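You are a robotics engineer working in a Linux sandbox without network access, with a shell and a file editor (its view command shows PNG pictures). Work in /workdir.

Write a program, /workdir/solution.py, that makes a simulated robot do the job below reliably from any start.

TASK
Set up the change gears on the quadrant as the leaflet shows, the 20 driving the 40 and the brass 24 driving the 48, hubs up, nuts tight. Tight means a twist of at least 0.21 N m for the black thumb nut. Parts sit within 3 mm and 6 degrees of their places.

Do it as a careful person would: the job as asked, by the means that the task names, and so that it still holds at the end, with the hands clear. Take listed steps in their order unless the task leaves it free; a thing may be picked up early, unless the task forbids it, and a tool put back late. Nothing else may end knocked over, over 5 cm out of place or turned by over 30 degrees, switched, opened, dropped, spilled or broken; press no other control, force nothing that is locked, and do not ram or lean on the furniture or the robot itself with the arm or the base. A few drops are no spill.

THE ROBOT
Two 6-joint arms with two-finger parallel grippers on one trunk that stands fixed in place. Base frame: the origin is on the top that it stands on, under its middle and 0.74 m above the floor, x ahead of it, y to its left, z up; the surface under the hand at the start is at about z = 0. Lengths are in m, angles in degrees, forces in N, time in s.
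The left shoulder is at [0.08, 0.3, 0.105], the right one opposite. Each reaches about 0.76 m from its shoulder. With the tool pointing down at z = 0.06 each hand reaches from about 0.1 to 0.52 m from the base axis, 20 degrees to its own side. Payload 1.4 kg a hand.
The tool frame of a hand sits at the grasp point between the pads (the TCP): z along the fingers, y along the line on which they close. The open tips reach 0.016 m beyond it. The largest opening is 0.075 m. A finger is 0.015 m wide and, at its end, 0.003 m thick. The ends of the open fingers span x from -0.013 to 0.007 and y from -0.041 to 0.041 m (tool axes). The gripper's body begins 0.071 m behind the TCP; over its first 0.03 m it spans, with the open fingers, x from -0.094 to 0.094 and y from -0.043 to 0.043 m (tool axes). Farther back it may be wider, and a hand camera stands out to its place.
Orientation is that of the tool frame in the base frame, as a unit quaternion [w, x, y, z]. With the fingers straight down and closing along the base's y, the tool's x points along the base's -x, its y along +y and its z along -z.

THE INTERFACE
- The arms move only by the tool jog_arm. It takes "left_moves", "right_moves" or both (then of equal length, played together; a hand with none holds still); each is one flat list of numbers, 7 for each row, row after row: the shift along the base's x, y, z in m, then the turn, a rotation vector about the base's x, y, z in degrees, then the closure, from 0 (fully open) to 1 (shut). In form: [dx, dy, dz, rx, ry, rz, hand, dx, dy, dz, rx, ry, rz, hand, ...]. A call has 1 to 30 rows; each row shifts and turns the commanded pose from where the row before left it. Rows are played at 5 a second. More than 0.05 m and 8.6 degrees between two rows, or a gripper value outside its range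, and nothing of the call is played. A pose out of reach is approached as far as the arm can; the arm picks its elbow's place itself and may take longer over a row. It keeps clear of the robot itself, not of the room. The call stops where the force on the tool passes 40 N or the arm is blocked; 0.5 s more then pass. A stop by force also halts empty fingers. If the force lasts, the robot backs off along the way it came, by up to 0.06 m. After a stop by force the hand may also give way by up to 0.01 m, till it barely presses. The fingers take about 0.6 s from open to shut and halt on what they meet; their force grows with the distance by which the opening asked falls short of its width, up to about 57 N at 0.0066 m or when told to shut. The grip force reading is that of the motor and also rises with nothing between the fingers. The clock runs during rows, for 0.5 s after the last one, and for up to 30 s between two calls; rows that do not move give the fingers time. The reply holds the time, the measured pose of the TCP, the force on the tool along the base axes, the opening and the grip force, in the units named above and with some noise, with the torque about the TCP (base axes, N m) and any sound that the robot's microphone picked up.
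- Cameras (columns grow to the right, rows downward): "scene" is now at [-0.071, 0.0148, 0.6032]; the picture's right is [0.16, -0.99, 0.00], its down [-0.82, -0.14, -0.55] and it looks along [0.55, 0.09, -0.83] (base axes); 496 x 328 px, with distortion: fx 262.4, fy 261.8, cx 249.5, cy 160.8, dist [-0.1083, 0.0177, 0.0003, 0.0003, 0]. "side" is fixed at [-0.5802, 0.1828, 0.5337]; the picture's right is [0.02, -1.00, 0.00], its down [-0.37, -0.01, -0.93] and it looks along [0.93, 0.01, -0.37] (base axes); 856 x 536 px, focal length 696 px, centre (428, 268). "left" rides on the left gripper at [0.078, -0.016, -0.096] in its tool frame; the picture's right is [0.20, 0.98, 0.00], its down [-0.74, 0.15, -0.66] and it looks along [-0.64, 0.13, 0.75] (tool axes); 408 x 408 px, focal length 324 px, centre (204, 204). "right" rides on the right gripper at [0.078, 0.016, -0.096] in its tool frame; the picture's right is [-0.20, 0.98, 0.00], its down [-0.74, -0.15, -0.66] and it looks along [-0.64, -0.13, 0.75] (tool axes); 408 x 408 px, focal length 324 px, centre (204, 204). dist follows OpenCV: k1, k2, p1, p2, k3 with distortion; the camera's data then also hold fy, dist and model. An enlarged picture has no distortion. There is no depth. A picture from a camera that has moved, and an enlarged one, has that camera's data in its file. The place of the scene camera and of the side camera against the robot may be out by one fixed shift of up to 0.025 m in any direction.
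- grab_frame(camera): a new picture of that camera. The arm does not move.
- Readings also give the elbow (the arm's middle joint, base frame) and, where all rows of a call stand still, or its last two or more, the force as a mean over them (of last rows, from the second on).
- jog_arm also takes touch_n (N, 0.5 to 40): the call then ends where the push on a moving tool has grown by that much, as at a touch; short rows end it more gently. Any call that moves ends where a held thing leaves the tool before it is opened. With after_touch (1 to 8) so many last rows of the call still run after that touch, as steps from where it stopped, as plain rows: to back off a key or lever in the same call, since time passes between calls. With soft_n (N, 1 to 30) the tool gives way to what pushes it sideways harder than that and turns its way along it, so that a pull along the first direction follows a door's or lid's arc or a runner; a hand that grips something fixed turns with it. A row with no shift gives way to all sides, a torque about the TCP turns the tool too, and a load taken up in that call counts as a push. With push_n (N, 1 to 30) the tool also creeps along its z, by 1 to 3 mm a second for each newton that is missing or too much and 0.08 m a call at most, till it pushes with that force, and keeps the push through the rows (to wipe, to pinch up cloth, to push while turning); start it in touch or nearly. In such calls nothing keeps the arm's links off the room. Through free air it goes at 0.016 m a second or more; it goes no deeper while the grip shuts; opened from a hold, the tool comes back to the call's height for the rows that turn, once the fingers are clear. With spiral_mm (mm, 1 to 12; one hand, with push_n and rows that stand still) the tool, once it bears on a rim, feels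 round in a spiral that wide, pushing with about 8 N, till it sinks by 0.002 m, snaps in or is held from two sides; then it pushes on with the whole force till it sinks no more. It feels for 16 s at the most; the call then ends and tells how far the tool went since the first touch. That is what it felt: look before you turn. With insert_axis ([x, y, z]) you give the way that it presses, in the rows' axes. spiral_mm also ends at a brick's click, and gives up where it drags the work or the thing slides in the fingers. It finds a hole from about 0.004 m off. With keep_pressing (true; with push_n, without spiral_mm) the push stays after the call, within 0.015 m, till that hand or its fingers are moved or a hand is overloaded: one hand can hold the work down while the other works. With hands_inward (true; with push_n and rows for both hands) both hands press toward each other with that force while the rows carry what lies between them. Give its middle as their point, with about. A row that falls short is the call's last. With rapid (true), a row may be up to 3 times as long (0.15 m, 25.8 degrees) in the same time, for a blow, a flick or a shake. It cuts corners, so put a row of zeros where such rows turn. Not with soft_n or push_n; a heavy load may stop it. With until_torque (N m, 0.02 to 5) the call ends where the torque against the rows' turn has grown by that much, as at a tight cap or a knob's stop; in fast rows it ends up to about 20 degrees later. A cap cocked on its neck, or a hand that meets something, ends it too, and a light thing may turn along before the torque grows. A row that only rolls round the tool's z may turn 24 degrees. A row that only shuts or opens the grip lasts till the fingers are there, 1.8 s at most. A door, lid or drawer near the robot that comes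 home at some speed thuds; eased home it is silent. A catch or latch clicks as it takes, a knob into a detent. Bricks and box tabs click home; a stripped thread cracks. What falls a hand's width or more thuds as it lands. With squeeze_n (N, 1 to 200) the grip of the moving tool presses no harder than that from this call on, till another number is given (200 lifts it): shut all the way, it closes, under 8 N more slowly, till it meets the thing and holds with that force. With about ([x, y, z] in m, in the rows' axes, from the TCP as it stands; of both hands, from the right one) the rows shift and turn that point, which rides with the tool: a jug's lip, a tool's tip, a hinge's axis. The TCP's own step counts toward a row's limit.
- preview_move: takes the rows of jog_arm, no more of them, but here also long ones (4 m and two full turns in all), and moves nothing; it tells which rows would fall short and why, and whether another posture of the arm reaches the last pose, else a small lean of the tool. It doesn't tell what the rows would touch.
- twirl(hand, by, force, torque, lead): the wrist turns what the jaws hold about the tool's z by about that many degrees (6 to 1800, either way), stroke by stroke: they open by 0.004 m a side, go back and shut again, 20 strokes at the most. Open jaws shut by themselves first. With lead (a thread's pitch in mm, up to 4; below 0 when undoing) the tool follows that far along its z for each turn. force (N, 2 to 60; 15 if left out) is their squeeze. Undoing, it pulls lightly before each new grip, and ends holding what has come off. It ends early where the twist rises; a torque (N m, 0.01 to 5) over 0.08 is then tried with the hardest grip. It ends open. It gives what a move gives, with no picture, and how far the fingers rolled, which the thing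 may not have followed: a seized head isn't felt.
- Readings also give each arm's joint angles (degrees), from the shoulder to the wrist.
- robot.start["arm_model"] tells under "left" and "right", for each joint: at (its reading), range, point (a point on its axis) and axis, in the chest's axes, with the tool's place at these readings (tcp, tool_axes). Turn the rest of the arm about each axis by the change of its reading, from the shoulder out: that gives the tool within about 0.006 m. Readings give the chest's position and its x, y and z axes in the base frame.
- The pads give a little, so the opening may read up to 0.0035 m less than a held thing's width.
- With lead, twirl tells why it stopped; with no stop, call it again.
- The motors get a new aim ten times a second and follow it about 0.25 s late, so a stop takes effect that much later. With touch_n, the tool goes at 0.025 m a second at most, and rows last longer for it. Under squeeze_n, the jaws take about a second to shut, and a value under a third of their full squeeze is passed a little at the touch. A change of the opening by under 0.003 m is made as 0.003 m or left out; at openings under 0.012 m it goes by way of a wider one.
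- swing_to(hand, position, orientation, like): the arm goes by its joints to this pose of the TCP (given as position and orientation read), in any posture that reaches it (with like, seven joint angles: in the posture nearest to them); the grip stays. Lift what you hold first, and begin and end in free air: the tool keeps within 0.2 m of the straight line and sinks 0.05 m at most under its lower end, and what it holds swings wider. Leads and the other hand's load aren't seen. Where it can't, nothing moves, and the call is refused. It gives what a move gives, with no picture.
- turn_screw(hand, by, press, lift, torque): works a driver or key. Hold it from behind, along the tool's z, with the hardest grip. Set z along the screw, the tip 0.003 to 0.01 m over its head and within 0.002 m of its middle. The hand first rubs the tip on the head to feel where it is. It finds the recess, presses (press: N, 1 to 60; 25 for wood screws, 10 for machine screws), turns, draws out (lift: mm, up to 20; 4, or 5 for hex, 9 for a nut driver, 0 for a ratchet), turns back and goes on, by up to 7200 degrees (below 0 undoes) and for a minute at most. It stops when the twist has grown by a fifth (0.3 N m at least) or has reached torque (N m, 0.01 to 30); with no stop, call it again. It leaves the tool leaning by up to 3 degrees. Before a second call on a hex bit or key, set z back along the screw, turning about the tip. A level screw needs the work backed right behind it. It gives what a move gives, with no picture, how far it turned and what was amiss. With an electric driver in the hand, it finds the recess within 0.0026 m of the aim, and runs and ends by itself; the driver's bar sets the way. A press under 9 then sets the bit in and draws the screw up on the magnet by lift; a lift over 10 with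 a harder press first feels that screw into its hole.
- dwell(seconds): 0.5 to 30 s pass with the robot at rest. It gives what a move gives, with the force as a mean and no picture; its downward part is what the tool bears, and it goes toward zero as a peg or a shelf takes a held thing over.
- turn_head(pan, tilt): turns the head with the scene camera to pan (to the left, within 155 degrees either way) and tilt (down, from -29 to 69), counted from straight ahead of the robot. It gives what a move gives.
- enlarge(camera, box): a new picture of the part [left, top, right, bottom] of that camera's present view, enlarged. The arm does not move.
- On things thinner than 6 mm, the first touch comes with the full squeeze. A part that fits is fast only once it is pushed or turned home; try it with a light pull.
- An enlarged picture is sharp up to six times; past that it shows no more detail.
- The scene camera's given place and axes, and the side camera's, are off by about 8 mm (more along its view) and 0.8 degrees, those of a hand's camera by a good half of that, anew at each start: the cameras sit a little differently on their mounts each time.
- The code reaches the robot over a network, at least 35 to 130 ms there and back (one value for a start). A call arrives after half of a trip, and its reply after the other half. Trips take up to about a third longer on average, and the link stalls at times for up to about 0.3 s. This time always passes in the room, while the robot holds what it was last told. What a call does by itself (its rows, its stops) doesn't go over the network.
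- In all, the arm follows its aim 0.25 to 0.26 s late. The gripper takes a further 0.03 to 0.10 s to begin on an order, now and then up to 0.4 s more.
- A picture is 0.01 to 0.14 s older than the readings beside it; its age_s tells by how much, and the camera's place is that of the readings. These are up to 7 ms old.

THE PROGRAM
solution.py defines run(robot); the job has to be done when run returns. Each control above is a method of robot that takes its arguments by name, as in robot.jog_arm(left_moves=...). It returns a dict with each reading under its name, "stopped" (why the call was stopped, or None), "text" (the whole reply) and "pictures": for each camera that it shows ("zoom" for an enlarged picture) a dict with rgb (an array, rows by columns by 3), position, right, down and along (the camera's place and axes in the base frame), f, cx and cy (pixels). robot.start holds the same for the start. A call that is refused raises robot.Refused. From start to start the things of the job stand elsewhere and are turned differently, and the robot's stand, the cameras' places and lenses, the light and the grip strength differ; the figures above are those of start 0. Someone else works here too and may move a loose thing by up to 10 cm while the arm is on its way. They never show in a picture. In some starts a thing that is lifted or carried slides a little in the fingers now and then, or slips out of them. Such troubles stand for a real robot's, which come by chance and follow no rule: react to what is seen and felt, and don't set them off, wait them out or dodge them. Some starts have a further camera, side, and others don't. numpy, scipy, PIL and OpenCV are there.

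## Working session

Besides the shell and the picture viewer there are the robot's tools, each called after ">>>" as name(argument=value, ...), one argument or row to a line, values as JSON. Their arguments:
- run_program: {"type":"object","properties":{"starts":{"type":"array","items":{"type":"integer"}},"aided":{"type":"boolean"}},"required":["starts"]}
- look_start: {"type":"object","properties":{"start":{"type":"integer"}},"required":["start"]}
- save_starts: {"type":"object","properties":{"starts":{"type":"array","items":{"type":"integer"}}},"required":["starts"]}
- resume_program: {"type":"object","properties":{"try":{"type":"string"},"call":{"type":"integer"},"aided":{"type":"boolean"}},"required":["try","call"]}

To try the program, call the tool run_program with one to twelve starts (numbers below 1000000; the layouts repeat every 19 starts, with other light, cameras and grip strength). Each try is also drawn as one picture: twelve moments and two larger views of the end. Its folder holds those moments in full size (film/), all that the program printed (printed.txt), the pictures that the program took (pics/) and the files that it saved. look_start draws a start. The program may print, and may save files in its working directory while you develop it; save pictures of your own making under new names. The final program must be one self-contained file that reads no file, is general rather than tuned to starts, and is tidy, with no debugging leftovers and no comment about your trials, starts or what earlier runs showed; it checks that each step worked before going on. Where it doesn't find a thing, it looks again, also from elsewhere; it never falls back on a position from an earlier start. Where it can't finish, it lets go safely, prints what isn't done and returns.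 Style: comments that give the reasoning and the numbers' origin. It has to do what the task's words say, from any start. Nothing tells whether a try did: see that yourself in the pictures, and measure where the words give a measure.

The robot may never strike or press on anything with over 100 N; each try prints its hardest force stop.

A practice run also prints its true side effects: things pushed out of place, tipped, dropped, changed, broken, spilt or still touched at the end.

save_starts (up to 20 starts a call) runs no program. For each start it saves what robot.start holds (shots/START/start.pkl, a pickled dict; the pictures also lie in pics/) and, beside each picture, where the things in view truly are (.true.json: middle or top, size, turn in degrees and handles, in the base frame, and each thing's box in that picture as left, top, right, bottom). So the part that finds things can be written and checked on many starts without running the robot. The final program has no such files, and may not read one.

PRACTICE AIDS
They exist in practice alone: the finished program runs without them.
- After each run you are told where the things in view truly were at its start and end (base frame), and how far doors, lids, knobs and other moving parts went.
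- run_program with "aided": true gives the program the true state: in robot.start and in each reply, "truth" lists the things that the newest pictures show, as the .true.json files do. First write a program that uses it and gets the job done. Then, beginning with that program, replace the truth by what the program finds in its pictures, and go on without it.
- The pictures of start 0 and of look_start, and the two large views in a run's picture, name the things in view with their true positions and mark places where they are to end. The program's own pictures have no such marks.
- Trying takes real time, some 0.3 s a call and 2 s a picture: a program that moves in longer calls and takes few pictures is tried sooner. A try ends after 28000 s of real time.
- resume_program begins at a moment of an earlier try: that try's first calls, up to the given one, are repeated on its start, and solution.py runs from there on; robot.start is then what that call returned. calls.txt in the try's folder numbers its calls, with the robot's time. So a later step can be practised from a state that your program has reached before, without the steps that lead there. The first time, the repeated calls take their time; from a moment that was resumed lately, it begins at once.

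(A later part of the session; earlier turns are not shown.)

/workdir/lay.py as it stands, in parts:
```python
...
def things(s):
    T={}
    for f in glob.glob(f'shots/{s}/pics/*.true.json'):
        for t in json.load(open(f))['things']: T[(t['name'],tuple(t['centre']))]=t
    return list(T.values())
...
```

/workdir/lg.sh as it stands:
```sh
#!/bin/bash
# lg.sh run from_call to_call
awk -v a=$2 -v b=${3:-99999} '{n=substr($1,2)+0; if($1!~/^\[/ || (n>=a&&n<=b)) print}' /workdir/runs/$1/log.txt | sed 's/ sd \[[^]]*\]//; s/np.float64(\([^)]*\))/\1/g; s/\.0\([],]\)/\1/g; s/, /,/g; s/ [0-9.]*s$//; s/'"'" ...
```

```bash
cd /workdir && cat dbg.py exp5.py exp6.py; cat ed.py st.py lay.py mont.py
```

```text
# ======== development wrapper ========
import time as _time, pickle as _pickle, traceback as _tb
_N=[0]; _R=[None]; _CALLS=[0]
def _r(v,n=1): return np.round(np.asarray(v,float),n).tolist()
def _o(A,B): return _r(offset(A,B)*[1,1,1,57.3,57.3,57.3])
_LOG=open('log.txt','w')
def log(*a): print('[%d]'%_CALLS[0],*a,file=_LOG,flush=True)
class _Robot:
    def __init__(s,r): s._r=r; s.start=r.start; s.Refused=r.Refused; s.truth={}
    def __getattr__(s,n):
        f=getattr(s._r,n)
        def g(**k):
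            _CALLS[0]+=1; r=f(**k)
            if r.get('stopped'): log('STOPPED',n,r['stopped'])
            if 'truth' in r: s.truth=r['truth']
            t=r.get('text','')
            for l in t.split('\n'):
                if 'sound' in l.lower() or 'hear' in l.lower(): log('TEXT',l[:200])
            return r
        return g
def _draw(v,things,tag):
    im=(255*(v.rgb[:,:,::-1]/255.)**.6).astype(np.uint8); k=2 if im.shape[1]<600 else 1
    im[cv2.morphologyEx(v.covered,cv2.MORPH_GRADIENT,np.ones((2,2)))>0]=(255,0,255)
    im=cv2.resize(im,None,fx=k,fy=k,interpolation=cv2.INTER_CUBIC)
    if things:
        u,n=v.project(visible_edges(things,v.eye,v.others))
        for p in u[v.shows(u)]: cv2.circle(im,tuple((((p+.5)*k-.5)*16).astype(int)),12,(255,255,0),-1,cv2.LINE_AA,4)
    _N[0]+=1; cv2.imwrite('v%03d_%s.jpg'%(_N[0],tag),im,[1,85]); return _N[0]
_VIEWS=[]
_locate=locate
def locate(view,things,T,sigma,turns=(0.0,)):
    t0=_time.time(); f=_locate(view,things,T,sigma,turns); name=things[0].shape.name.split()[0]
    n=_draw(view,[Thing(t.shape,f.seeming@inv(T)@t.T,t.turned) for t in things],name) if name!='fingers' else 0
    if KEEP and view.rgb.shape[1]<600: _VIEWS.append((n,_CALLS[0],view.rgb,view.f,view.centre,view.T.copy(),view.covered,[(t.shape.name,t.T,t.turned) for t in things],T,sigma,f.seeming))
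    log('  v%d'%n,name,'share %.2f'%f.share,_o(T,f.T),'sd',_r(np.sqrt(np.diag(f.covariance))*[1,1,1,57,57,57]),'rng %.1f'%(np.linalg.norm(f.seeming[:3,3]-view.eye)-np.linalg.norm(f.T[:3,3]-view.eye)),'%.1fs'%(_time.time()-t0))
    return f
def _wrap(cls,name,after=None,before=None):
    f=getattr(cls,name)
    def g(s,*a,**k):
        if before: log(name,before(s,*a,**k))
        try: r=f(s,*a,**k)
        except Trouble as e: log(name,'TROUBLE',e); raise
        if after: log(name,'->',after(s,r,*a,**k))
        return r
    setattr(cls,name,g)
def _stock(s,r,view,afresh=True):
    _draw(view,s.loose,'stock'); return [(t.shape.name[:3],*_r(t.place[:2],0)) for t in s.loose]
_wrap(Bench,'take_stock',_stock)
_wrap(Bench,'calibrate',lambda s,r,arm:(arm.side,_r(arm.errors[:6]/DEG),_r(arm.errors[6:12]),_r(arm.errors[12:]/DEG,2),'resid',[_o(seen,inv(arm.tool(q)@arm.mount())@T) for q,T,seen,w in arm.sights if q is not None]))
KEEP=True

_wrap(Job,'plan',lambda s,r,part,stud,*a:None if r[0] is None else (part.shape.name,_r(part.place),round(yaw_of(part.T)/DEG),part.turned,r[0].side,'direct',r[2],'q',_r(r[0].posture(r[1])/DEG,0),'pitch',round(np.arccos(-r[1][2,2])/DEG)))
_wrap(Job,'take',lambda s,r,arm,part,T:('opening',round(arm.opening,1),'held',_r(arm.held.place),'tilt',round(np.arccos(-arm.held.T[2,2])/DEG,1)))
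_wrap(Job,'inspect',lambda s,r,stud:(stud,round(r,1),[round(yaw_of(t.T)/DEG,1) for t in s.stacks[stud]]))
_wrap(Job,'put_down',lambda s,r,*a:(_r(r.place),round(yaw_of(r.T)/DEG)))
_wrap(Job,'mount',lambda s,r,stud:'done',lambda s,stud:(s.left.held.shape.name,stud))
_wrap(Job,'take_aim',lambda s,r,arm,stud,T:(_o(s.stud_pose(stud,44,0),arm.trim@s.stud_pose(stud,44,0)),'q',_r(arm.q/DEG,0)))
_wrap(Arm,'wiggle',lambda s,r,*a:(_r(s.in_hand().place),s.reply[s.side+'_ft_force']))
_wrap(Arm,'press_down',lambda s,r,d:('depth %.1f left %.1f'%(d,r),_r(s.in_hand().place) if s.held else _r(s.tool()[:3,3]),s.reply[s.side+'_ft_force']))
_key_yaw=key_yaw
def key_yaw(view,thing,others=()):
    y=_key_yaw(view,thing,others); yaws=yaw_of(thing.T)+np.linspace(0,2*np.pi,thing.shape.teeth or 240,endpoint=False); sc=key_scores(view,thing,others,yaws); b=yaws[sc.argmax()]
    log('  key',None if y is None else round(wrap(y)/DEG,1),'best %.0f %.2f rival %.2f az %.0f'%(wrap(b)/DEG,sc.max(),sc[np.abs(wrap(yaws-b))>25*DEG].max(),wrap(b-np.arctan2(*(view.eye-thing.place)[1::-1]))/DEG)); return y

_wrap(Job,'examine',lambda s,r,arm,part:('trim',_r(apply(arm.trim,part.place)-part.place)))
import io as _io, base64 as _b64, zlib as _zl
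_SH={s.name:s for s in list(globals().values()) if isinstance(s,Shape)}
class _P(_pickle.Pickler):
    def persistent_id(s,o):
        if isinstance(o,Shape): return o.name
        if isinstance(o,_Robot): return 'robot'
        if isinstance(o,type) and o.__name__ in('Job','Arm','Thing'): return 'cls'+o.__name__
def checkpoint(b):
    f=_io.BytesIO()
    for a in (b.left,b.right): a.reply={k:v for k,v in a.reply.items() if k!='pictures'}
    st=dict(b.robot.start); st['pictures']={k:dict(v,rgb=np.zeros_like(v['rgb'])) for k,v in st['pictures'].items()}
    _P(f).dump((b,st,_CALLS[0])); open('state_%04d.b64'%_CALLS[0],'wb').write(_b64.b64encode(_zl.compress(f.getvalue())))
def restore(robot,text):
    class U(_pickle.Unpickler):
        def persistent_load(s,i): return robot if i=='robot' else globals()[i[3:]] if i.startswith('cls') else _SH[i]
    b,robot.start,_CALLS[0]=U(_io.BytesIO(_zl.decompress(_b64.b64decode(text)))).load(); return b
STATE=None
_wrap(Job,'drag',lambda s,r,part:(_r(part.place),_r(s.left.q/DEG,0)))
def run(robot):
    robot=_Robot(robot)
    try:
        if STATE: b=restore(robot,STATE)
        else:
            b=Job(robot); b.get_bearings(); b.calibrate(b.left); b.search_bench(False)
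        arm=b.left
        for shape,stud in STEPS[sum(map(len,b.stacks.values())):12]:
            log('=====',shape.name,stud); checkpoint(b)
            for k in range(4):
                try:
                    if b.key(shape,stud) is not None and not arm.held and k==0: b.inspect(stud)
                    if not arm.held: b.fetch(shape,stud)
                    b.mount(stud); break
                except Trouble as e: log('TROUBLE',e)
            else: break
            b.inspect(stud)
        checkpoint(b)
        b.park(arm)
    except Exception: log(_tb.format_exc()); print(_tb.format_exc()[-200:])
    _pickle.dump(_VIEWS,open('views.pkl','wb'))
def j6(arm):
    r=arm.reply; F=np.array(r['left_ft_force']); M=np.array(r['left_wrist_torque']); T=links(arm.q)[3]
    return 'Mz %.2f j6 %.2f F %s'%(M[2],-T[:3,2]@(M+np.cross(T[:3,0]*0.044,F)),_r(F,0))
def arc(arm,stud_xy,grip,z0,z1,y0,y1,step=8,**opt):
    N=arm.tool()@grip; y0=y0+wrap(yaw_of(N)-y0); n=int(abs(y1-y0)/DEG/step)+1
    ps=[arm.posture(upright((*stud_xy,z0+(z1-z0)*t),y0+(y1-y0)*t)@inv(grip)) for t in np.linspace(0,1,n+1)[1:]]
    try: arm.play(ps,**opt)
    except Trouble: pass
    N=arm.tool()@grip
    return 'yaw miss %.1f'%(wrap(yaw_of(N)-y1)/DEG),_r(N[:3,3]-(*stud_xy,COLLAR_Z)),j6(arm)
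def start_nut(b,stud):
    arm=b.left; b.fetch(NUT,stud)
    cost,yaw=b.seating(arm.held,stud)
    mid=yaw+arm.posture(b.stud_pose(stud,HOVER,yaw)@inv(arm.held.T))[5]; yaw=mid+75*DEG
    b.take_aim(arm,stud,b.stud_pose(stud,HOVER-5,yaw)@inv(arm.held.T))
    T=b.stud_pose(stud,STUD_TOP+5,yaw)@inv(arm.held.T)
    arm.line_to(T,pace=6); arm.settle(T,1.0,4); arm.press_down(15); arm.wiggle(arm.in_hand().place,1,0); arm.press_down(10)
    xy=b.stud_pose(stud,0,0)[:2,3]; grip=arm.held.T; z=arm.in_hand().place[2]
    log('q',_r(arm.q/DEG,0)); peek(b,arm,stud)
    log('fwd',arc(arm,xy,grip,z,z-1,yaw,mid-80*DEG,6)); log('q',_r(arm.q/DEG,0)); peek(b,arm,stud)
    return xy,grip,mid,z
def peek(b,arm,stud):
    r=b.robot.enlarge(camera='left',box=[130,110,280,260]); log('truth',[(t['centre'],t['yaw'],t['tilt']) for t in r.get('truth',[]) if 'nut' in t['name'] and t['centre'][2]>.05] if isinstance(r.get('truth'),list) else str(r.get('truth'))[:300])
_play=Arm.play
def play(s,ps,**o):
    a=s.tool()[:3,3]; c=s.tool(ps[-1])[:3,3]-a
    _play(s,ps,**o)
    if abs(c[2])<8 and np.hypot(*c[:2])<.3 and abs(c[2])>.5: log('    step',_r(c[2]),_r(s.tool()[:3,3]-a),s.reply['left_ft_force'][2])
Arm.play=play
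def run(robot):
    robot=_Robot(robot)
    try:
        b=restore(robot,STATE); arm=b.left
        for shape,stud in STEPS[sum(map(len,b.stacks.values())):12]:
            log('=====',shape.name,stud); checkpoint(b)
            b.fetch(shape,stud); b.mount(stud); b.inspect(stud)
        checkpoint(b)
        xy,grip,mid,z=start_nut(b,'A'); arm.held=None
        for k in range(24):
            z1=max(z-0.55,COLLAR_Z+49)
            arm.set_fingers(40)
            log(k,'ret',arc(arm,xy,grip,z,z,mid-80*DEG,mid+80*DEG,16,rapid=True))
            arm.settle(upright((*xy,z),mid+80*DEG)@inv(grip),1.5,2)
            arm.set_fingers(0,squeeze_n=25); log(k,'open %.1f'%arm.opening,j6(arm))
            r=arc(arm,xy,grip,z,z1,mid+80*DEG,mid-80*DEG,7,until_torque=0.4); log(k,'fwd',r); z=z1
            if k%3==0: peek(b,arm,'A')
            if arm.reply['stopped']: 
                log(arm.reply['text']); peek(b,arm,'A'); break
        checkpoint(b)
        arm.set_fingers(40); arm.line_to(above(arm.tool(),30)); b.stacks['A'].append(Thing(NUT,b.stud_pose('A',49,0)))
        xy,grip,mid,z=start_nut(b,'B'); arm.held=None; arm.set_fingers(40)
        T=pose(hand_axes(arm.heading(xy),0),(*xy,z+6.5+TIP_Z-1)); log('q',_r(arm.posture(T)/DEG,0)); arm.line_to(T); arm.settle(T)
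        for k in range(3):
            r=robot.twirl(hand='left',by=1800,force=20,torque=0.35,lead=1.25); arm.read(r); log(r['text'][:700]); log(_r(arm.tool()[:3,3]-(*xy,0))); peek(b,arm,'B')
            if r['stopped']: break
    except Exception: log(_tb.format_exc()); print(_tb.format_exc()[-200:])
    _pickle.dump(_VIEWS,open('views.pkl','wb'))
def sub(p,*pairs):
    s=open(p).read()
    for a,b in pairs:
        assert s.count(a)==1,(p,a,s.count(a))
        s=s.replace(a,b)
    open(p,'w').write(s)
def between(p,a,b,new):
    s=open(p).read(); i=s.index(a); j=s.index(b,i) if b else len(s)
    open(p,'w').write(s[:i]+new+s[j:])
from lib import *
import io,base64,zlib
class R_: pass
def load(run,call):
    robot=R_()
    class U(pickle.Unpickler):
        def persistent_load(s,i): return robot if i=='robot' else globals()[i[3:]] if i.startswith('cls') else SH[i]
    b,robot.start,n=U(io.BytesIO(zlib.decompress(base64.b64decode(open(f'runs/{run}/state_{call:04d}.b64').read())))).load(); return b
import json,glob,numpy as np,cv2
from mont import mont
def things(s):
    T={}
    for f in glob.glob(f'shots/{s}/pics/*.true.json'):
        for t in json.load(open(f))['things']: T[(t['name'],tuple(t['centre']))]=t
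    return list(T.values())
if __name__=='__main__':
  ims=[]
  for s in range(19):
    im=np.full((400,380,3),255,np.uint8); k=400
    px=lambda x,y:(int((0.6-y)*k),int((0.8-x)*k))
    for r in (0.46,0.55,.69):
        cv2.circle(im,px(.06,.3),int(r*k),(200,200,200),1)
    cv2.circle(im,px(.06,.3),20,(100,100,100),1);cv2.circle(im,px(.06,-.3),20,(100,100,100),1);cv2.circle(im,px(0,0),22,(100,100,100),1)
    for t in things(s):
        n=t['name']; c=t['centre']
        col={'keyed':(0,120,220),'red':(0,0,255),'black':(0,0,0),'gear':(255,100,0),'twenty-four':(0,200,200)}.get(n.split()[0],(130,130,130))
        if n=='peg strip' or t['size'][0]>0.12:
            a=np.radians(t['yaw']); R=np.array([[np.cos(a),-np.sin(a)],[np.sin(a),np.cos(a)]]); q=np.array([[1,1],[1,-1],[-1,-1],[-1,1]])*np.array(t['size'][:2])/2@R.T+c[:2]
            cv2.polylines(im,[np.array([px(*p) for p in q])],True,(60,140,60),1)
        else: cv2.circle(im,px(*c[:2]),int(t['size'][0]/2*k),col,-1)
    cv2.putText(im,str(s),(5,20),0,0.7,(0,0,0),2); ims.append(im)
  mont(ims,'my/m1.png',5)
import sys, cv2, numpy as np
def mont(files, out, cols, scale=1.0, labels=None):
    ims=[cv2.imread(f) if isinstance(f,str) else f for f in files]
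    ims=[cv2.resize(i,None,fx=scale,fy=scale,interpolation=cv2.INTER_CUBIC if scale>1 else cv2.INTER_AREA) for i in ims]
    h=max(i.shape[0] for i in ims); w=max(i.shape[1] for i in ims)
    rows=(len(ims)+cols-1)//cols
    M=np.zeros((rows*h,cols*w,3),np.uint8)
    for k,i in enumerate(ims):
        r,c=divmod(k,cols); M[r*h:r*h+i.shape[0],c*w:c*w+i.shape[1]]=i
        l=labels[k] if labels else (files[k][-28:] if isinstance(files[k],str) else str(k))
        cv2.putText(M,str(l),(c*w+3,r*h+13),0,0.42,(0,255,255),1)
    cv2.imwrite(out,M)
if __name__=='__main__':
    mont(sys.argv[4:],sys.argv[1],int(sys.argv[2]),float(sys.argv[3]))
```

```bash
cd /workdir; ls runs; ls runs/017_start0 | head -50; W=220 ./lg.sh 017_start0 760 | tail -130
```

```text
002_start1
003_start0
004_start0
006_start0
006_start6
007_start6
008_start0
008_start1
008_start2
008_start3
008_start4
008_start5
008_start6
008_start7
008_start8
008_start9
009_start0
009_start9
010_start0
011_start0
012_start0
012_start2
012_start3
013_start0
013_start2
013_start3
014_start0
014_start2
014_start3
015_start0
015_start2
016_start0
017_start0
calls.txt
film
film.png
log.txt
pics
printed.txt
solution.py
state_0610.b64
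state_0644.b64
state_0679.b64
state_0710.b64
state_0883.b64
v001_washer.jpg
v002_washer.jpg
v003_washer.jpg
v004_plate.jpg
v005_plate.jpg
v006_washer.jpg
v007_washer.jpg
v008_washer.jpg
v009_washer.jpg
v010_plate.jpg
v011_plate.jpg
v012_washer.jpg
v013_washer.jpg
v014_washer.jpg
v015_washer.jpg
v016_plate.jpg
v017_plate.jpg
v018_washer.jpg
v019_nut.jpg
v020_nut.jpg
v021_nut.jpg
v022_plate.jpg
v023_nut.jpg
v024_nut.jpg
v025_nut.jpg
v026_plate.jpg
views.pkl
[818] truth [([0.42,0.193,0.093],172,0)]
[820] 13 ret (yaw miss -0.7,[0.3,-0.1,51.1],Mz -0.04 j6 0.13 F [4,-2,1])
[821] 13 open 27.3 Mz 0.01 j6 -0.01 F [-0,0,-1]
[822] 13 fwd (yaw miss 1.5,[-0.5,-2.5,50.9],Mz 0.12 j6 0.07 F [1,-2,1])
[824] 14 ret (yaw miss -0.7,[1.3,1.8,51],Mz -0.04 j6 -0.07 F [-0,1,0])
[827] 14 open 27.3 Mz 0.03 j6 -0.00 F [-1,0,-0]
[828] 14 fwd (yaw miss 1.4,[-0.4,-2.7,51.3],Mz 0.16 j6 0.10 F [1,-1,1])
[830] 15 ret (yaw miss -0.6,[1.2,-0.5,48.6],Mz -0.06 j6 0.16 F [5,-2,1])
[833] 15 open 27.3 Mz 0.06 j6 0.13 F [2,-1,0]
[834] 15 fwd (yaw miss 1.6,[-0.6,-3.3,52.2],Mz 0.20 j6 0.08 F [2,-1,2])
[835] truth [([0.42,0.193,0.093],167,0)]
[837] 16 ret (yaw miss -0.9,[0.4,0.4,46.6],Mz -0.04 j6 0.05 F [2,-0,0])
[840] 16 open 27.3 Mz 0.04 j6 0.03 F [0,1,-0]
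[841] 16 fwd (yaw miss 1.5,[-0.4,-1.7,51.4],Mz 0.21 j6 0.20 F [0,-0,1])
[843] 17 ret (yaw miss -0.6,[1.5,0.8,45.6],Mz -0.04 j6 0.13 F [4,-0,0])
[846] 17 open 27.3 Mz -0.01 j6 -0.03 F [-0,0,-0]
[847] 17 fwd (yaw miss 1.3,[-0.5,-2.1,50.6],Mz 0.16 j6 0.11 F [1,-0,2])
[849] 18 ret (yaw miss -0.7,[1.4,-1.1,46.3],Mz -0.02 j6 -0.04 F [-0,0,-0])
[852] 18 open 27.3 Mz -0.05 j6 0.04 F [2,-1,-0]
[853] 18 fwd (yaw miss 1.4,[-0.3,-1.9,49.8],Mz 0.21 j6 0.01 F [4,-2,2])
[854] truth [([0.42,0.193,0.093],164,0)]
[856] 19 ret (yaw miss -0.7,[0.8,0.7,48.8],Mz -0.02 j6 0.04 F [1,-1,0])
[859] 19 open 26.9 Mz 0.06 j6 0.07 F [0,1,1]
[860] 19 fwd (yaw miss 1.6,[-0.3,-2.2,50.1],Mz 0.16 j6 0.05 F [3,-2,2])
[862] 20 ret (yaw miss -1.3,[-0.5,-0.7,46.6],Mz -0.05 j6 0.14 F [5,-0,2])
[865] 20 open 27.3 Mz 0.03 j6 -0.03 F [-1,1,0]
[866] 20 fwd (yaw miss 1.4,[-0.6,-3.3,50.6],Mz 0.16 j6 0.18 F [-0,0,0])
[868] 21 ret (yaw miss -1.0,[0.6,-0.2,48.7],Mz -0.07 j6 -0.18 F [-3,-0,-1])
[869] 21 open 26.9 Mz -0.02 j6 -0.02 F [-0,-1,-0]
[870] 21 fwd (yaw miss -0.6,[-1.6,-16.3,50.1],Mz -0.10 j6 -0.20 F [2,-5,2])
[871] truth [([0.42,0.193,0.093],161,0)]
[873] 22 ret (yaw miss -0.4,[-2.7,2.6,46.7],Mz -0.05 j6 -0.13 F [-2,1,-2])
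[876] 22 open 26.9 Mz 0.08 j6 0.11 F [1,0,-0]
[877] 22 fwd (yaw miss 1.7,[-0.8,-2.9,49.1],Mz 0.26 j6 0.20 F [2,-0,2])
[879] 23 ret (yaw miss -0.7,[1.9,0.1,48.3],Mz -0.02 j6 0.12 F [3,-2,2])
[882] 23 open 27.3 Mz 0.00 j6 0.06 F [2,-0,0]
[883] 23 fwd (yaw miss 1.3,[-0.3,-2.5,49.8],Mz 0.22 j6 0.13 F [2,-2,2])
[885] plan -> (nut,[389.7,-17,0],0,False,left,direct,True,q,[-41,47,62,66,2,4],pitch,8)
[889]   v23 nut share 0.48 [-2.6,2.3,4,-0.2,-0.1,0] rng -2.2
[889] examine -> (trim,[2.5,0.9,-5.2])
[889] plan -> (nut,[389.7,-17,0],0,False,left,direct,True,q,[-41,47,61,67,2,3],pitch,8)
[892]     step 2.2 [0.1,1.2,0.8] -1.3
[898]   v24 nut share 0.63 [-0.2,-0.3,-0.2,0,-0.4,-0] rng -0.5
[898] take -> (opening,27.3,held,[-2.1,-0.3,17.2],tilt,7.6)
[901]   v25 nut share 0.59 [0.1,-0.1,-0.1,0.1,0,-0.1] rng -0.3
[902]   v26 plate share 0.47 [-0.3,-0.6,1.5,0.1,0.2,-0.3] rng -0.0
[902] take_aim -> ([0.1,0.6,-1.5,-0.1,-0.2,0.3],q,[-20,17,85,79,-6,-72])
[905]     step -5.0 [0.5,-0.5,-4.4] -0.4
[906]     step -5.0 [-0.8,-0.2,-3.2] 0.7
[907]     step -5.0 [-0.1,0,-0.2] 5.8
[908]     step -5.0 [0.2,0.4,-0.1] 5.8
[909] press_down -> (depth 15.0 left 7.4,[360.5,146.8,92.7],[-1.5,1,2.5])
[910] wiggle -> ([360.5,146.8,92.7],[-1.4,1.7,0.4])
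[911]     step -5.0 [0.1,0.2,0] 7.1
[912]     step -5.0 [-0.1,-0.4,-0.4] 9.9
[913]     step -5.0 [-0.1,-0,-0.4] 10.3
[914] press_down -> (depth 10.0 left 9.6,[360.6,146.6,92.3],[-2.2,0.8,1.8])
[914] q [-20,16,88,75,-6,-71]
[915] truth [([0.42,0.193,0.093],160,0),([0.368,0.163,0.1],-48,0)]
[916] fwd (yaw miss 1.0,[0.3,0.4,56.2],Mz 0.03 j6 0.03 F [1,0,6])
[916] q [-26,16,90,74,8,77]
[917] truth [([0.42,0.193,0.093],160,0),([0.368,0.163,0.1],160,0)]
[918] q [-23,27,74,82,1,4]
[926]     step 1.2 [-0.3,0.2,-0.2] 0.3
[927] time_s: 1824.9
left_position: [0.365,0.165,0.1021]
left_orientation: [-0.014,0.959,0.28,-0.031]
left_ft_force: [0.9,0,0]
left_mean force: [0.97,-0.25,0.17]
left_wrist_torque: [-0.01,0.03,0]
left_opening: 0.0749
left_finger_force: 0.0
left_joint angles: [29.8,12,0,96.1,75.5,88.5,-117.6]
left_elbow: [0.1251,0.263,0.363]
right_position: [0.3054,-0.2967,0.1246]
right_orientation: [-0.014,0,1,0.003]
right_ft_force: [0.1,-0.2,0.4]
right_mean force: [-0.17,0.09,0.25]
right_wrist_torque: [0.01,0.02,0.02]
right_opening: 0.0749
right_finger_force: 0.1
right_joint angles: [0.4,5.2,0,99.5,76.9,89.7,0.4]
right_elbow: [0.1041,-0.3,0.3679]
chest positio
[927] [-3.4,-1.9,103.4]
[928] truth [([0.42,0.193,0.093],160,0),([0.368,0.163,0.099],61,0)]
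[929] time_s: 1901.4
left_position: [0.3652,0.1648,0.0932]
left_orientation: [-0.01,0.96,0.278,-0.025]
left_ft_force: [0.7,-1.4,0]
left_mean force: [1.12,-0.45,0.34]
left_wrist_torque: [0.03,0,0.01]
left_opening: 0.0749
left_finger_force: 0.0
left_joint angles: [29.9,11.5,0,98.8,72.5,88.7,-117.7]
left_elbow: [0.1229,0.264,0.364]
right_position: [0.3054,-0.2967,0.1246]
right_orientation: [-0.014,0,1,0.003]
right_ft_force: [0.3,-0.8,-0.1]
right_mean force: [-0.18,0,-0.21]
right_wrist_torque: [0.03,0.01,0]
right_opening: 0.0749
right_finger_force: 0.0
right_joint angles: [0.4,5.2,0,99.5,76.9,89.7,0.4]
right_elbow: [0.1041,-0.3,0.3679]
chest positi
[929] [-3.1,-2.2,94.7]
[930] truth [([0.42,0.193,0.093],160,0),([0.368,0.163,0.099],24,0)]
[931] time_s: 1975.5
left_position: [0.3607,0.163,0.085]
left_orientation: [-0.016,0.962,0.271,-0.026]
left_ft_force: [-0.4,0.4,-0.1]
left_mean force: [0.29,0.05,-0.42]
left_wrist_torque: [0.01,-0.03,0.01]
left_opening: 0.0749
left_finger_force: 0.1
left_joint angles: [30.8,11.4,0,100.8,71.1,89.2,-117.8]
left_elbow: [0.1219,0.263,0.3639]
right_position: [0.3054,-0.2967,0.1246]
right_orientation: [-0.014,0,1,0.003]
right_ft_force: [-0.2,0.6,0.7]
right_mean force: [-0.07,-0.2,0.1]
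right_wrist_torque: [0.01,0.02,-0.02]
right_opening: 0.0749
right_finger_force: 0.1
right_joint angles: [0.4,5.2,0,99.5,76.9,89.7,0.4]
right_elbow: [0.1041,-0.3,0.3679]
chest p
[931] [-7.6,-4.2,86.4]
[932] truth [([0.42,0.193,0.093],160,0),([0.368,0.163,0.099],24,0)]
```

View /workdir/start0/pics/000_scene.png

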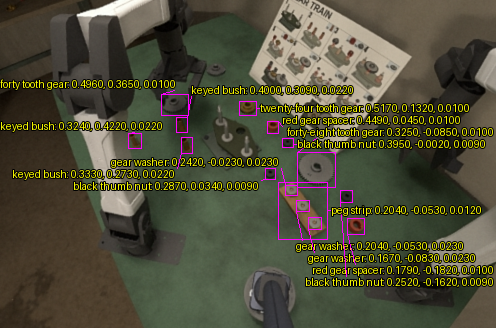

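```bash
cd /workdir && cat runs/017_start0/printed.txt | head -30; tail -8 runs/017_start0/calls.txt | cut -c1-400; W=200 ./lg.sh 017_start0 710 820 | grep -v '^left_\|^right_\|^chest' | head -75
```

```text
925 1763.8 s jog_arm
926 1764.6 s jog_arm
927 1824.9 s twirl
928 1824.9 s enlarge
929 1901.4 s twirl
930 1901.5 s enlarge
931 1975.5 s twirl
932 1975.6 s enlarge
[710]   v18 washer share 0.66 [0,-0.1,0.5,0.1,-0.1,0] rng 0.6
[710] inspect -> (C,0.5,[148.7,148.5,152.1,45.4])
[710] plan -> (nut,[281.5,19.3,0],0,False,left,direct,True,q,[-50,23,101,55,8,52],pitch,8)
[715]   v19 nut share 0.51 [0.7,2,2,-0.2,-0.2,0] rng -1.1
[715] examine -> (trim,[1.2,0.4,-5.2])
[715] plan -> (nut,[281.5,19.3,0],0,False,left,direct,True,q,[-50,23,100,55,8,52],pitch,8)
[727]   v20 nut share 0.50 [-0.1,-0.3,0.1,-0.3,0.2,0.1] rng -0.2
[727] take -> (opening,27.3,held,[-0.8,-0.3,20.9],tilt,8.1)
[730]   v21 nut share 0.62 [-0.1,0,0,0,-0.5,-0] rng 0.2
[731]   v22 plate share 0.51 [0.1,0.7,0.5,0.1,0.2,-0.3] rng -0.0
[731] take_aim -> ([-0.2,-0.6,-0.5,-0.1,-0.2,0.3],q,[-13,26,72,82,-7,-73])
[734]     step -5.0 [-0.8,-1,-6.2] 2.5
[735]     step -5.0 [-0.1,-0.2,-0.3] 3.1
[736]     step -5.0 [0,0.1,-0.4] 6.1
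[737]     step -5.0 [0,-0.2,-0.2] 9.2
[738] press_down -> (depth 15.0 left 8.2,[413.2,176.4,94.2],[-2.9,1,1.6])
[739] wiggle -> ([413.2,176.5,94.2],[-2.7,0,0.4])
[740]     step -5.0 [0,-0.3,-0.2] 5.7
[741]     step -5.0 [-0.1,0.3,-0.2] 8.0
[742]     step -5.0 [-0.1,0,-0.3] 10.5
[743] press_down -> (depth 10.0 left 9.5,[413.2,176.5,93.7],[-1.5,1.4,3.6])
[743] q [-13,25,76,79,-5,-72]
[744] truth [([0.42,0.193,0.1],-177,0)]
[745] fwd (yaw miss 1.1,[0.5,0.9,57.1],Mz 0.04 j6 0.07 F [-1,0,5])
[745] q [-18,25,77,78,9,76]
[746] truth [([0.42,0.193,0.1],31,0)]
[748] 0 ret (yaw miss -0.3,[1.6,-2,55.5],Mz -0.03 j6 0.17 F [5,-1,1])
[751] 0 open 27.3 Mz -0.03 j6 -0.05 F [-0,-0,0]
[752] 0 fwd (yaw miss 0.4,[-0.8,-1,57.4],Mz 0.05 j6 0.05 F [-0,1,0])
[753] truth [([0.42,0.193,0.099],-129,0)]
[755] 1 ret (yaw miss -1.0,[1.3,-0.8,58.2],Mz -0.04 j6 0.18 F [5,-1,1])
[758] 1 open 27.3 Mz 0.06 j6 0.03 F [-1,-0,-1]
[759] 1 fwd (yaw miss 0.3,[-0.6,-2.6,57.7],Mz 0.06 j6 -0.03 F [2,-1,2])
[761] 2 ret (yaw miss -0.4,[0.5,0.5,57.3],Mz -0.05 j6 0.08 F [3,0,1])
[762] 2 open 27.3 Mz -0.02 j6 0.00 F [1,-0,-0]
[763] 2 fwd (yaw miss 0.5,[-0.5,-1.9,57.1],Mz 0.05 j6 -0.01 F [1,-1,1])
[765] 3 ret (yaw miss -0.6,[0.1,0,57.4],Mz -0.02 j6 0.18 F [5,-1,1])
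[766] 3 open 26.9 Mz 0.01 j6 0.03 F [-0,-1,0]
[767] 3 fwd (yaw miss 0.7,[-0.4,-2,57.5],Mz 0.04 j6 -0.11 F [4,-3,2])
[768] truth [([0.42,0.193,0.098],114,0)]
[770] 4 ret (yaw miss -0.3,[-0.2,1,54.6],Mz -0.03 j6 0.14 F [4,-1,2])
[773] 4 open 27.3 Mz -0.01 j6 -0.03 F [0,1,-0]
[774] 4 fwd (yaw miss 0.7,[-0.6,-2.6,57],Mz 0.07 j6 0.14 F [-2,1,0])
[776] 5 ret (yaw miss -0.6,[2.9,0.5,55],Mz 0.01 j6 0.22 F [5,-1,2])
[778] 5 open 27.3 Mz -0.02 j6 0.02 F [1,0,1]
[779] 5 fwd (yaw miss 0.7,[-0.5,-2.7,56],Mz 0.03 j6 -0.05 F [2,-1,2])
[781] 6 ret (yaw miss -0.9,[1,-1.6,55],Mz -0.03 j6 0.20 F [6,-0,2])
[783] 6 open 26.9 Mz 0.03 j6 0.07 F [1,-0,-0]
[784] 6 fwd (yaw miss 0.5,[-0.3,-2.4,54.3],Mz 0.09 j6 0.01 F [2,-1,2])
[785] truth [([0.42,0.193,0.096],-3,0)]
[787] 7 ret (yaw miss -0.6,[0.5,0.5,54.9],Mz -0.04 j6 -0.03 F [0,0,-1])
[788] 7 open 26.9 Mz -0.01 j6 0.07 F [2,-1,0]
[789] 7 fwd (yaw miss 0.4,[-0.4,-2.5,55.2],Mz 0.05 j6 0.19 F [-3,-1,0])
[791] 8 ret (yaw miss -0.4,[1.2,0.1,52],Mz -0.01 j6 0.06 F [2,-0,1])
[793] 8 open 27.3 Mz -0.05 j6 -0.01 F [1,1,-1]
[794] 8 fwd (yaw miss 0.4,[-0.4,-2.7,55.1],Mz 0.04 j6 -0.14 F [4,-1,3])
[796] 9 ret (yaw miss -0.5,[1.3,1.3,51.4],Mz 0.01 j6 -0.10 F [-2,1,-1])
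[799] 9 open 26.9 Mz 0.04 j6 0.02 F [-0,-0,-1]
[800] 9 fwd (yaw miss 0.5,[-0.6,-2.9,53.3],Mz 0.04 j6 -0.05 F [1,-1,2])
[801] truth [([0.42,0.193,0.094],-121,0)]
[803] 10 ret (yaw miss -0.7,[0.9,-0.7,53.6],Mz -0.03 j6 0.06 F [2,-0,2])
[804] 10 open 27.3 Mz 0.00 j6 0.03 F [0,-1,-1]
[805] 10 fwd (yaw miss 0.3,[-0.4,-0.8,52.8],Mz 0.03 j6 -0.01 F [1,-1,1])
[807] 11 ret (yaw miss -0.3,[0,0.3,50.7],Mz -0.06 j6 -0.10 F [-1,1,-1])
[810] 11 open 27.3 Mz 0.04 j6 -0.02 F [-1,1,0]
[811] 11 fwd (yaw miss 0.5,[-0.5,-3,53.4],Mz 0.03 j6 0.02 F [-0,-0,-0])
[813] 12 ret (yaw miss -0.6,[1.4,-0.3,51.1],Mz -0.05 j6 0.02 F [2,-1,1])
[816] 12 open 27.3 Mz 0.02 j6 0.08 F [2,-0,0]
[817] 12 fwd (yaw miss 1.3,[-0.7,-3.6,52.5],Mz 0.16 j6 0.00 F [3,-1,1])
[818] truth [([0.42,0.193,0.093],172,0)]
[820] 13 ret (yaw miss -0.7,[0.3,-0.1,51.1],Mz -0.04 j6 0.13 F [4,-2,1])
```

View /workdir/runs/017_start0/film.png

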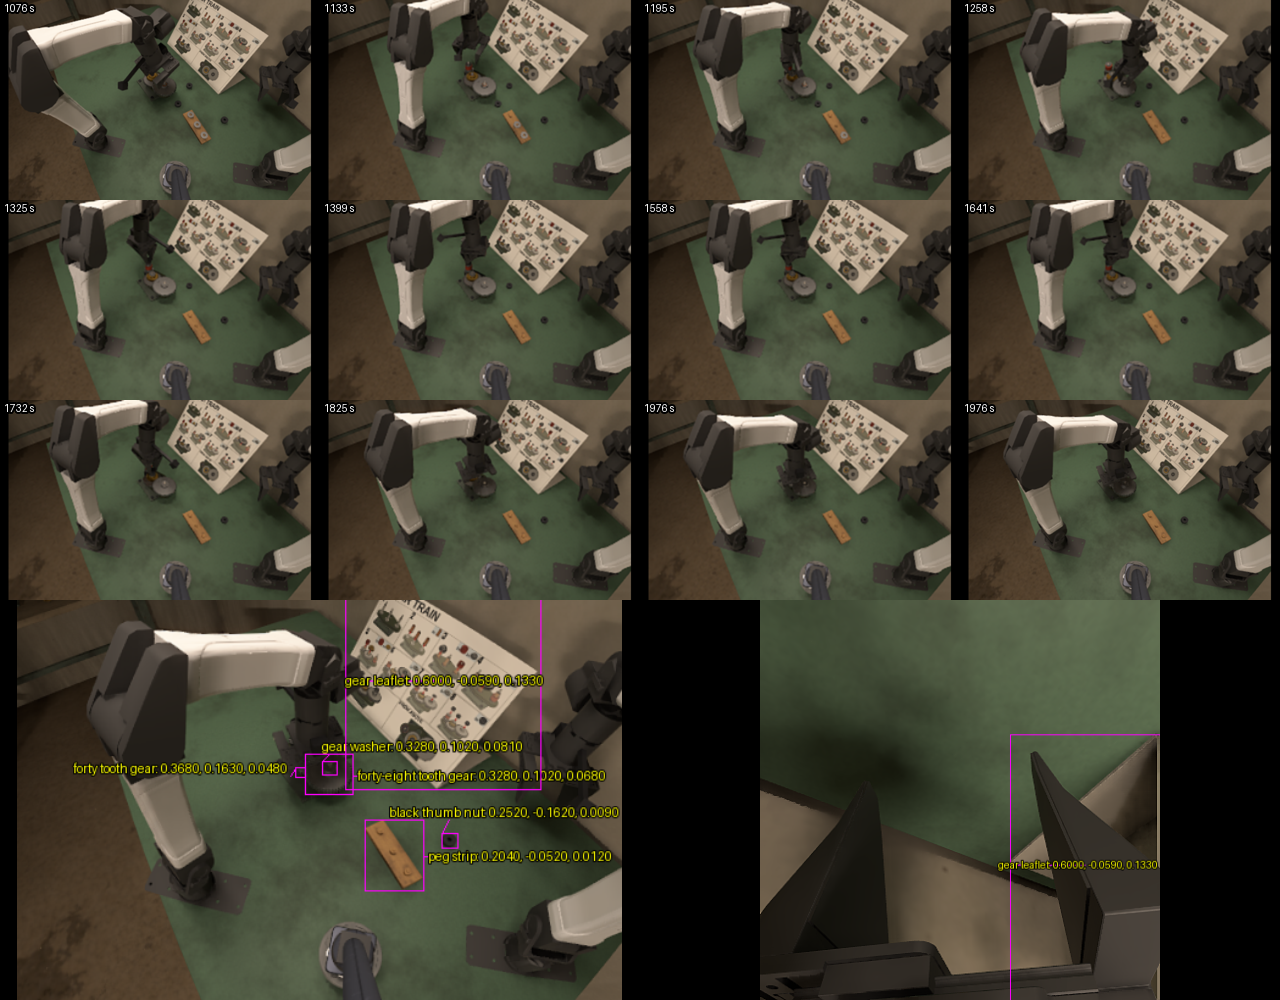

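```bash
cd /workdir && cat lib.py; grep -h STOPPED runs/*/log.txt | cut -c1-200 | sed 's/^\[[0-9]*\]//' | sort | uniq -c; python3 - <<'E'
import json,glob
from lay import things
for s in range(19):
    print(s,[(t['name'],t['centre'],t['yaw']) for t in things(s) if 'quadr' in t['name'] or 'stud' in t['name']][:2], len(things(s)))
print(set(t['name'] for t in things(0)))
E
grep -h "inspect" runs/015*/log.txt runs/017*/log.txt | sed 's/.*inspect -> (//' | cut -c1-12 | tr '\n' ' '; ls my | head -50
```

```text
import glob,pickle,time,json,os
exec(''.join(open(f).read() for f in sorted(glob.glob('/workdir/src/[a-z]_*.py'))))
from mont import mont

K={'keyed bush':BUSH,'red gear spacer':SPACER,'gear washer':WASHER,'black thumb nut':NUT,'forty tooth gear':GEAR_40,'forty-eight tooth gear':GEAR_48,'twenty-four tooth gear':GEAR_24,'twenty tooth gear':GEAR_20,'thirty-two tooth gear':GEAR_32}
def campose(p): return pose(Rotation.from_matrix(np.array([p['right'],p['down'],p['along']]).T).as_matrix(),1000*np.array(p['position']))
def bright(rgb): return (255*(rgb[:,:,::-1]/255.)**.6).astype(np.uint8)
def draw(v,things,im=None,col=(255,255,0)):
    im=bright(v.rgb) if im is None else im
    u,n=v.project(visible_edges(things,v.eye))
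    for p in u[v.shows(u)]: cv2.circle(im,tuple((p*16).astype(int)),10,col,-1,cv2.LINE_AA,4)
    return im
SH={s.name:s for s in list(globals().values()) if isinstance(s,Shape)}
def views(run):
    for n,call,rgb,f,c,VT,cov,things,T,sigma,res in pickle.load(open(f'runs/{run}/views.pkl','rb')):
        if n==0: continue
        v=View(dict(rgb=rgb,f=f,cx=c[0]+.5,cy=c[1]+.5),VT); v.covered=cov
        yield n,v,[Thing(SH[a],b,c) for a,b,c in things],T,sigma,res
def o6(A,B): return (offset(A,B)*[1,1,1,57.3,57.3,57.3]).round(1).tolist()
      1  STOPPED jog_arm stopped in row 11 (left hand): the held thing left the tool; the commanded pose is now the measured one
      1  STOPPED jog_arm stopped in row 6 (left hand): the held thing left the tool; the commanded pose is now the measured one
0 [] 16
1 [] 16
2 [] 16
3 [] 16
4 [] 16
5 [] 16
6 [] 16
7 [] 16
8 [] 16
9 [] 16
10 [] 16
11 [] 16
12 [] 16
13 [] 16
14 [] 16
15 [] 16
16 [] 16
17 [] 16
18 [] 16
{'peg strip', 'twenty-four tooth gear', 'black thumb nut', 'gear washer', 'twenty tooth gear', 'forty tooth gear', 'forty-eight tooth gear', 'keyed bush', 'red gear spacer'}
'A', np.floa 'B', np.floa 'C', np.floa 'A', np.floa 'A', np.floa 'C', np.floa 'C', np.floa 'B', np.floa 'B', np.floa 'A', np.floa 'A', np.floa 'B', np.floa 'B', np.floa 'C', np.floa 'C', np.floa 'A', np.floa 'B', np.floa 'C', np.floa 'A', np.floa 'A', np.floa 'C', np.floa 'C', np.floa 'B', np.floa 'B', np.floa 'A', np.floa 'A', np.floa 'B', np.floa 'B', np.floa 'C', np.floa 'C', np.floa 'A', np.floa 'B', np.floa 'C', np.floa a1.png
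a2.png
fits.pkl
m1.png
m2.png
q0.pkl
src_011
```

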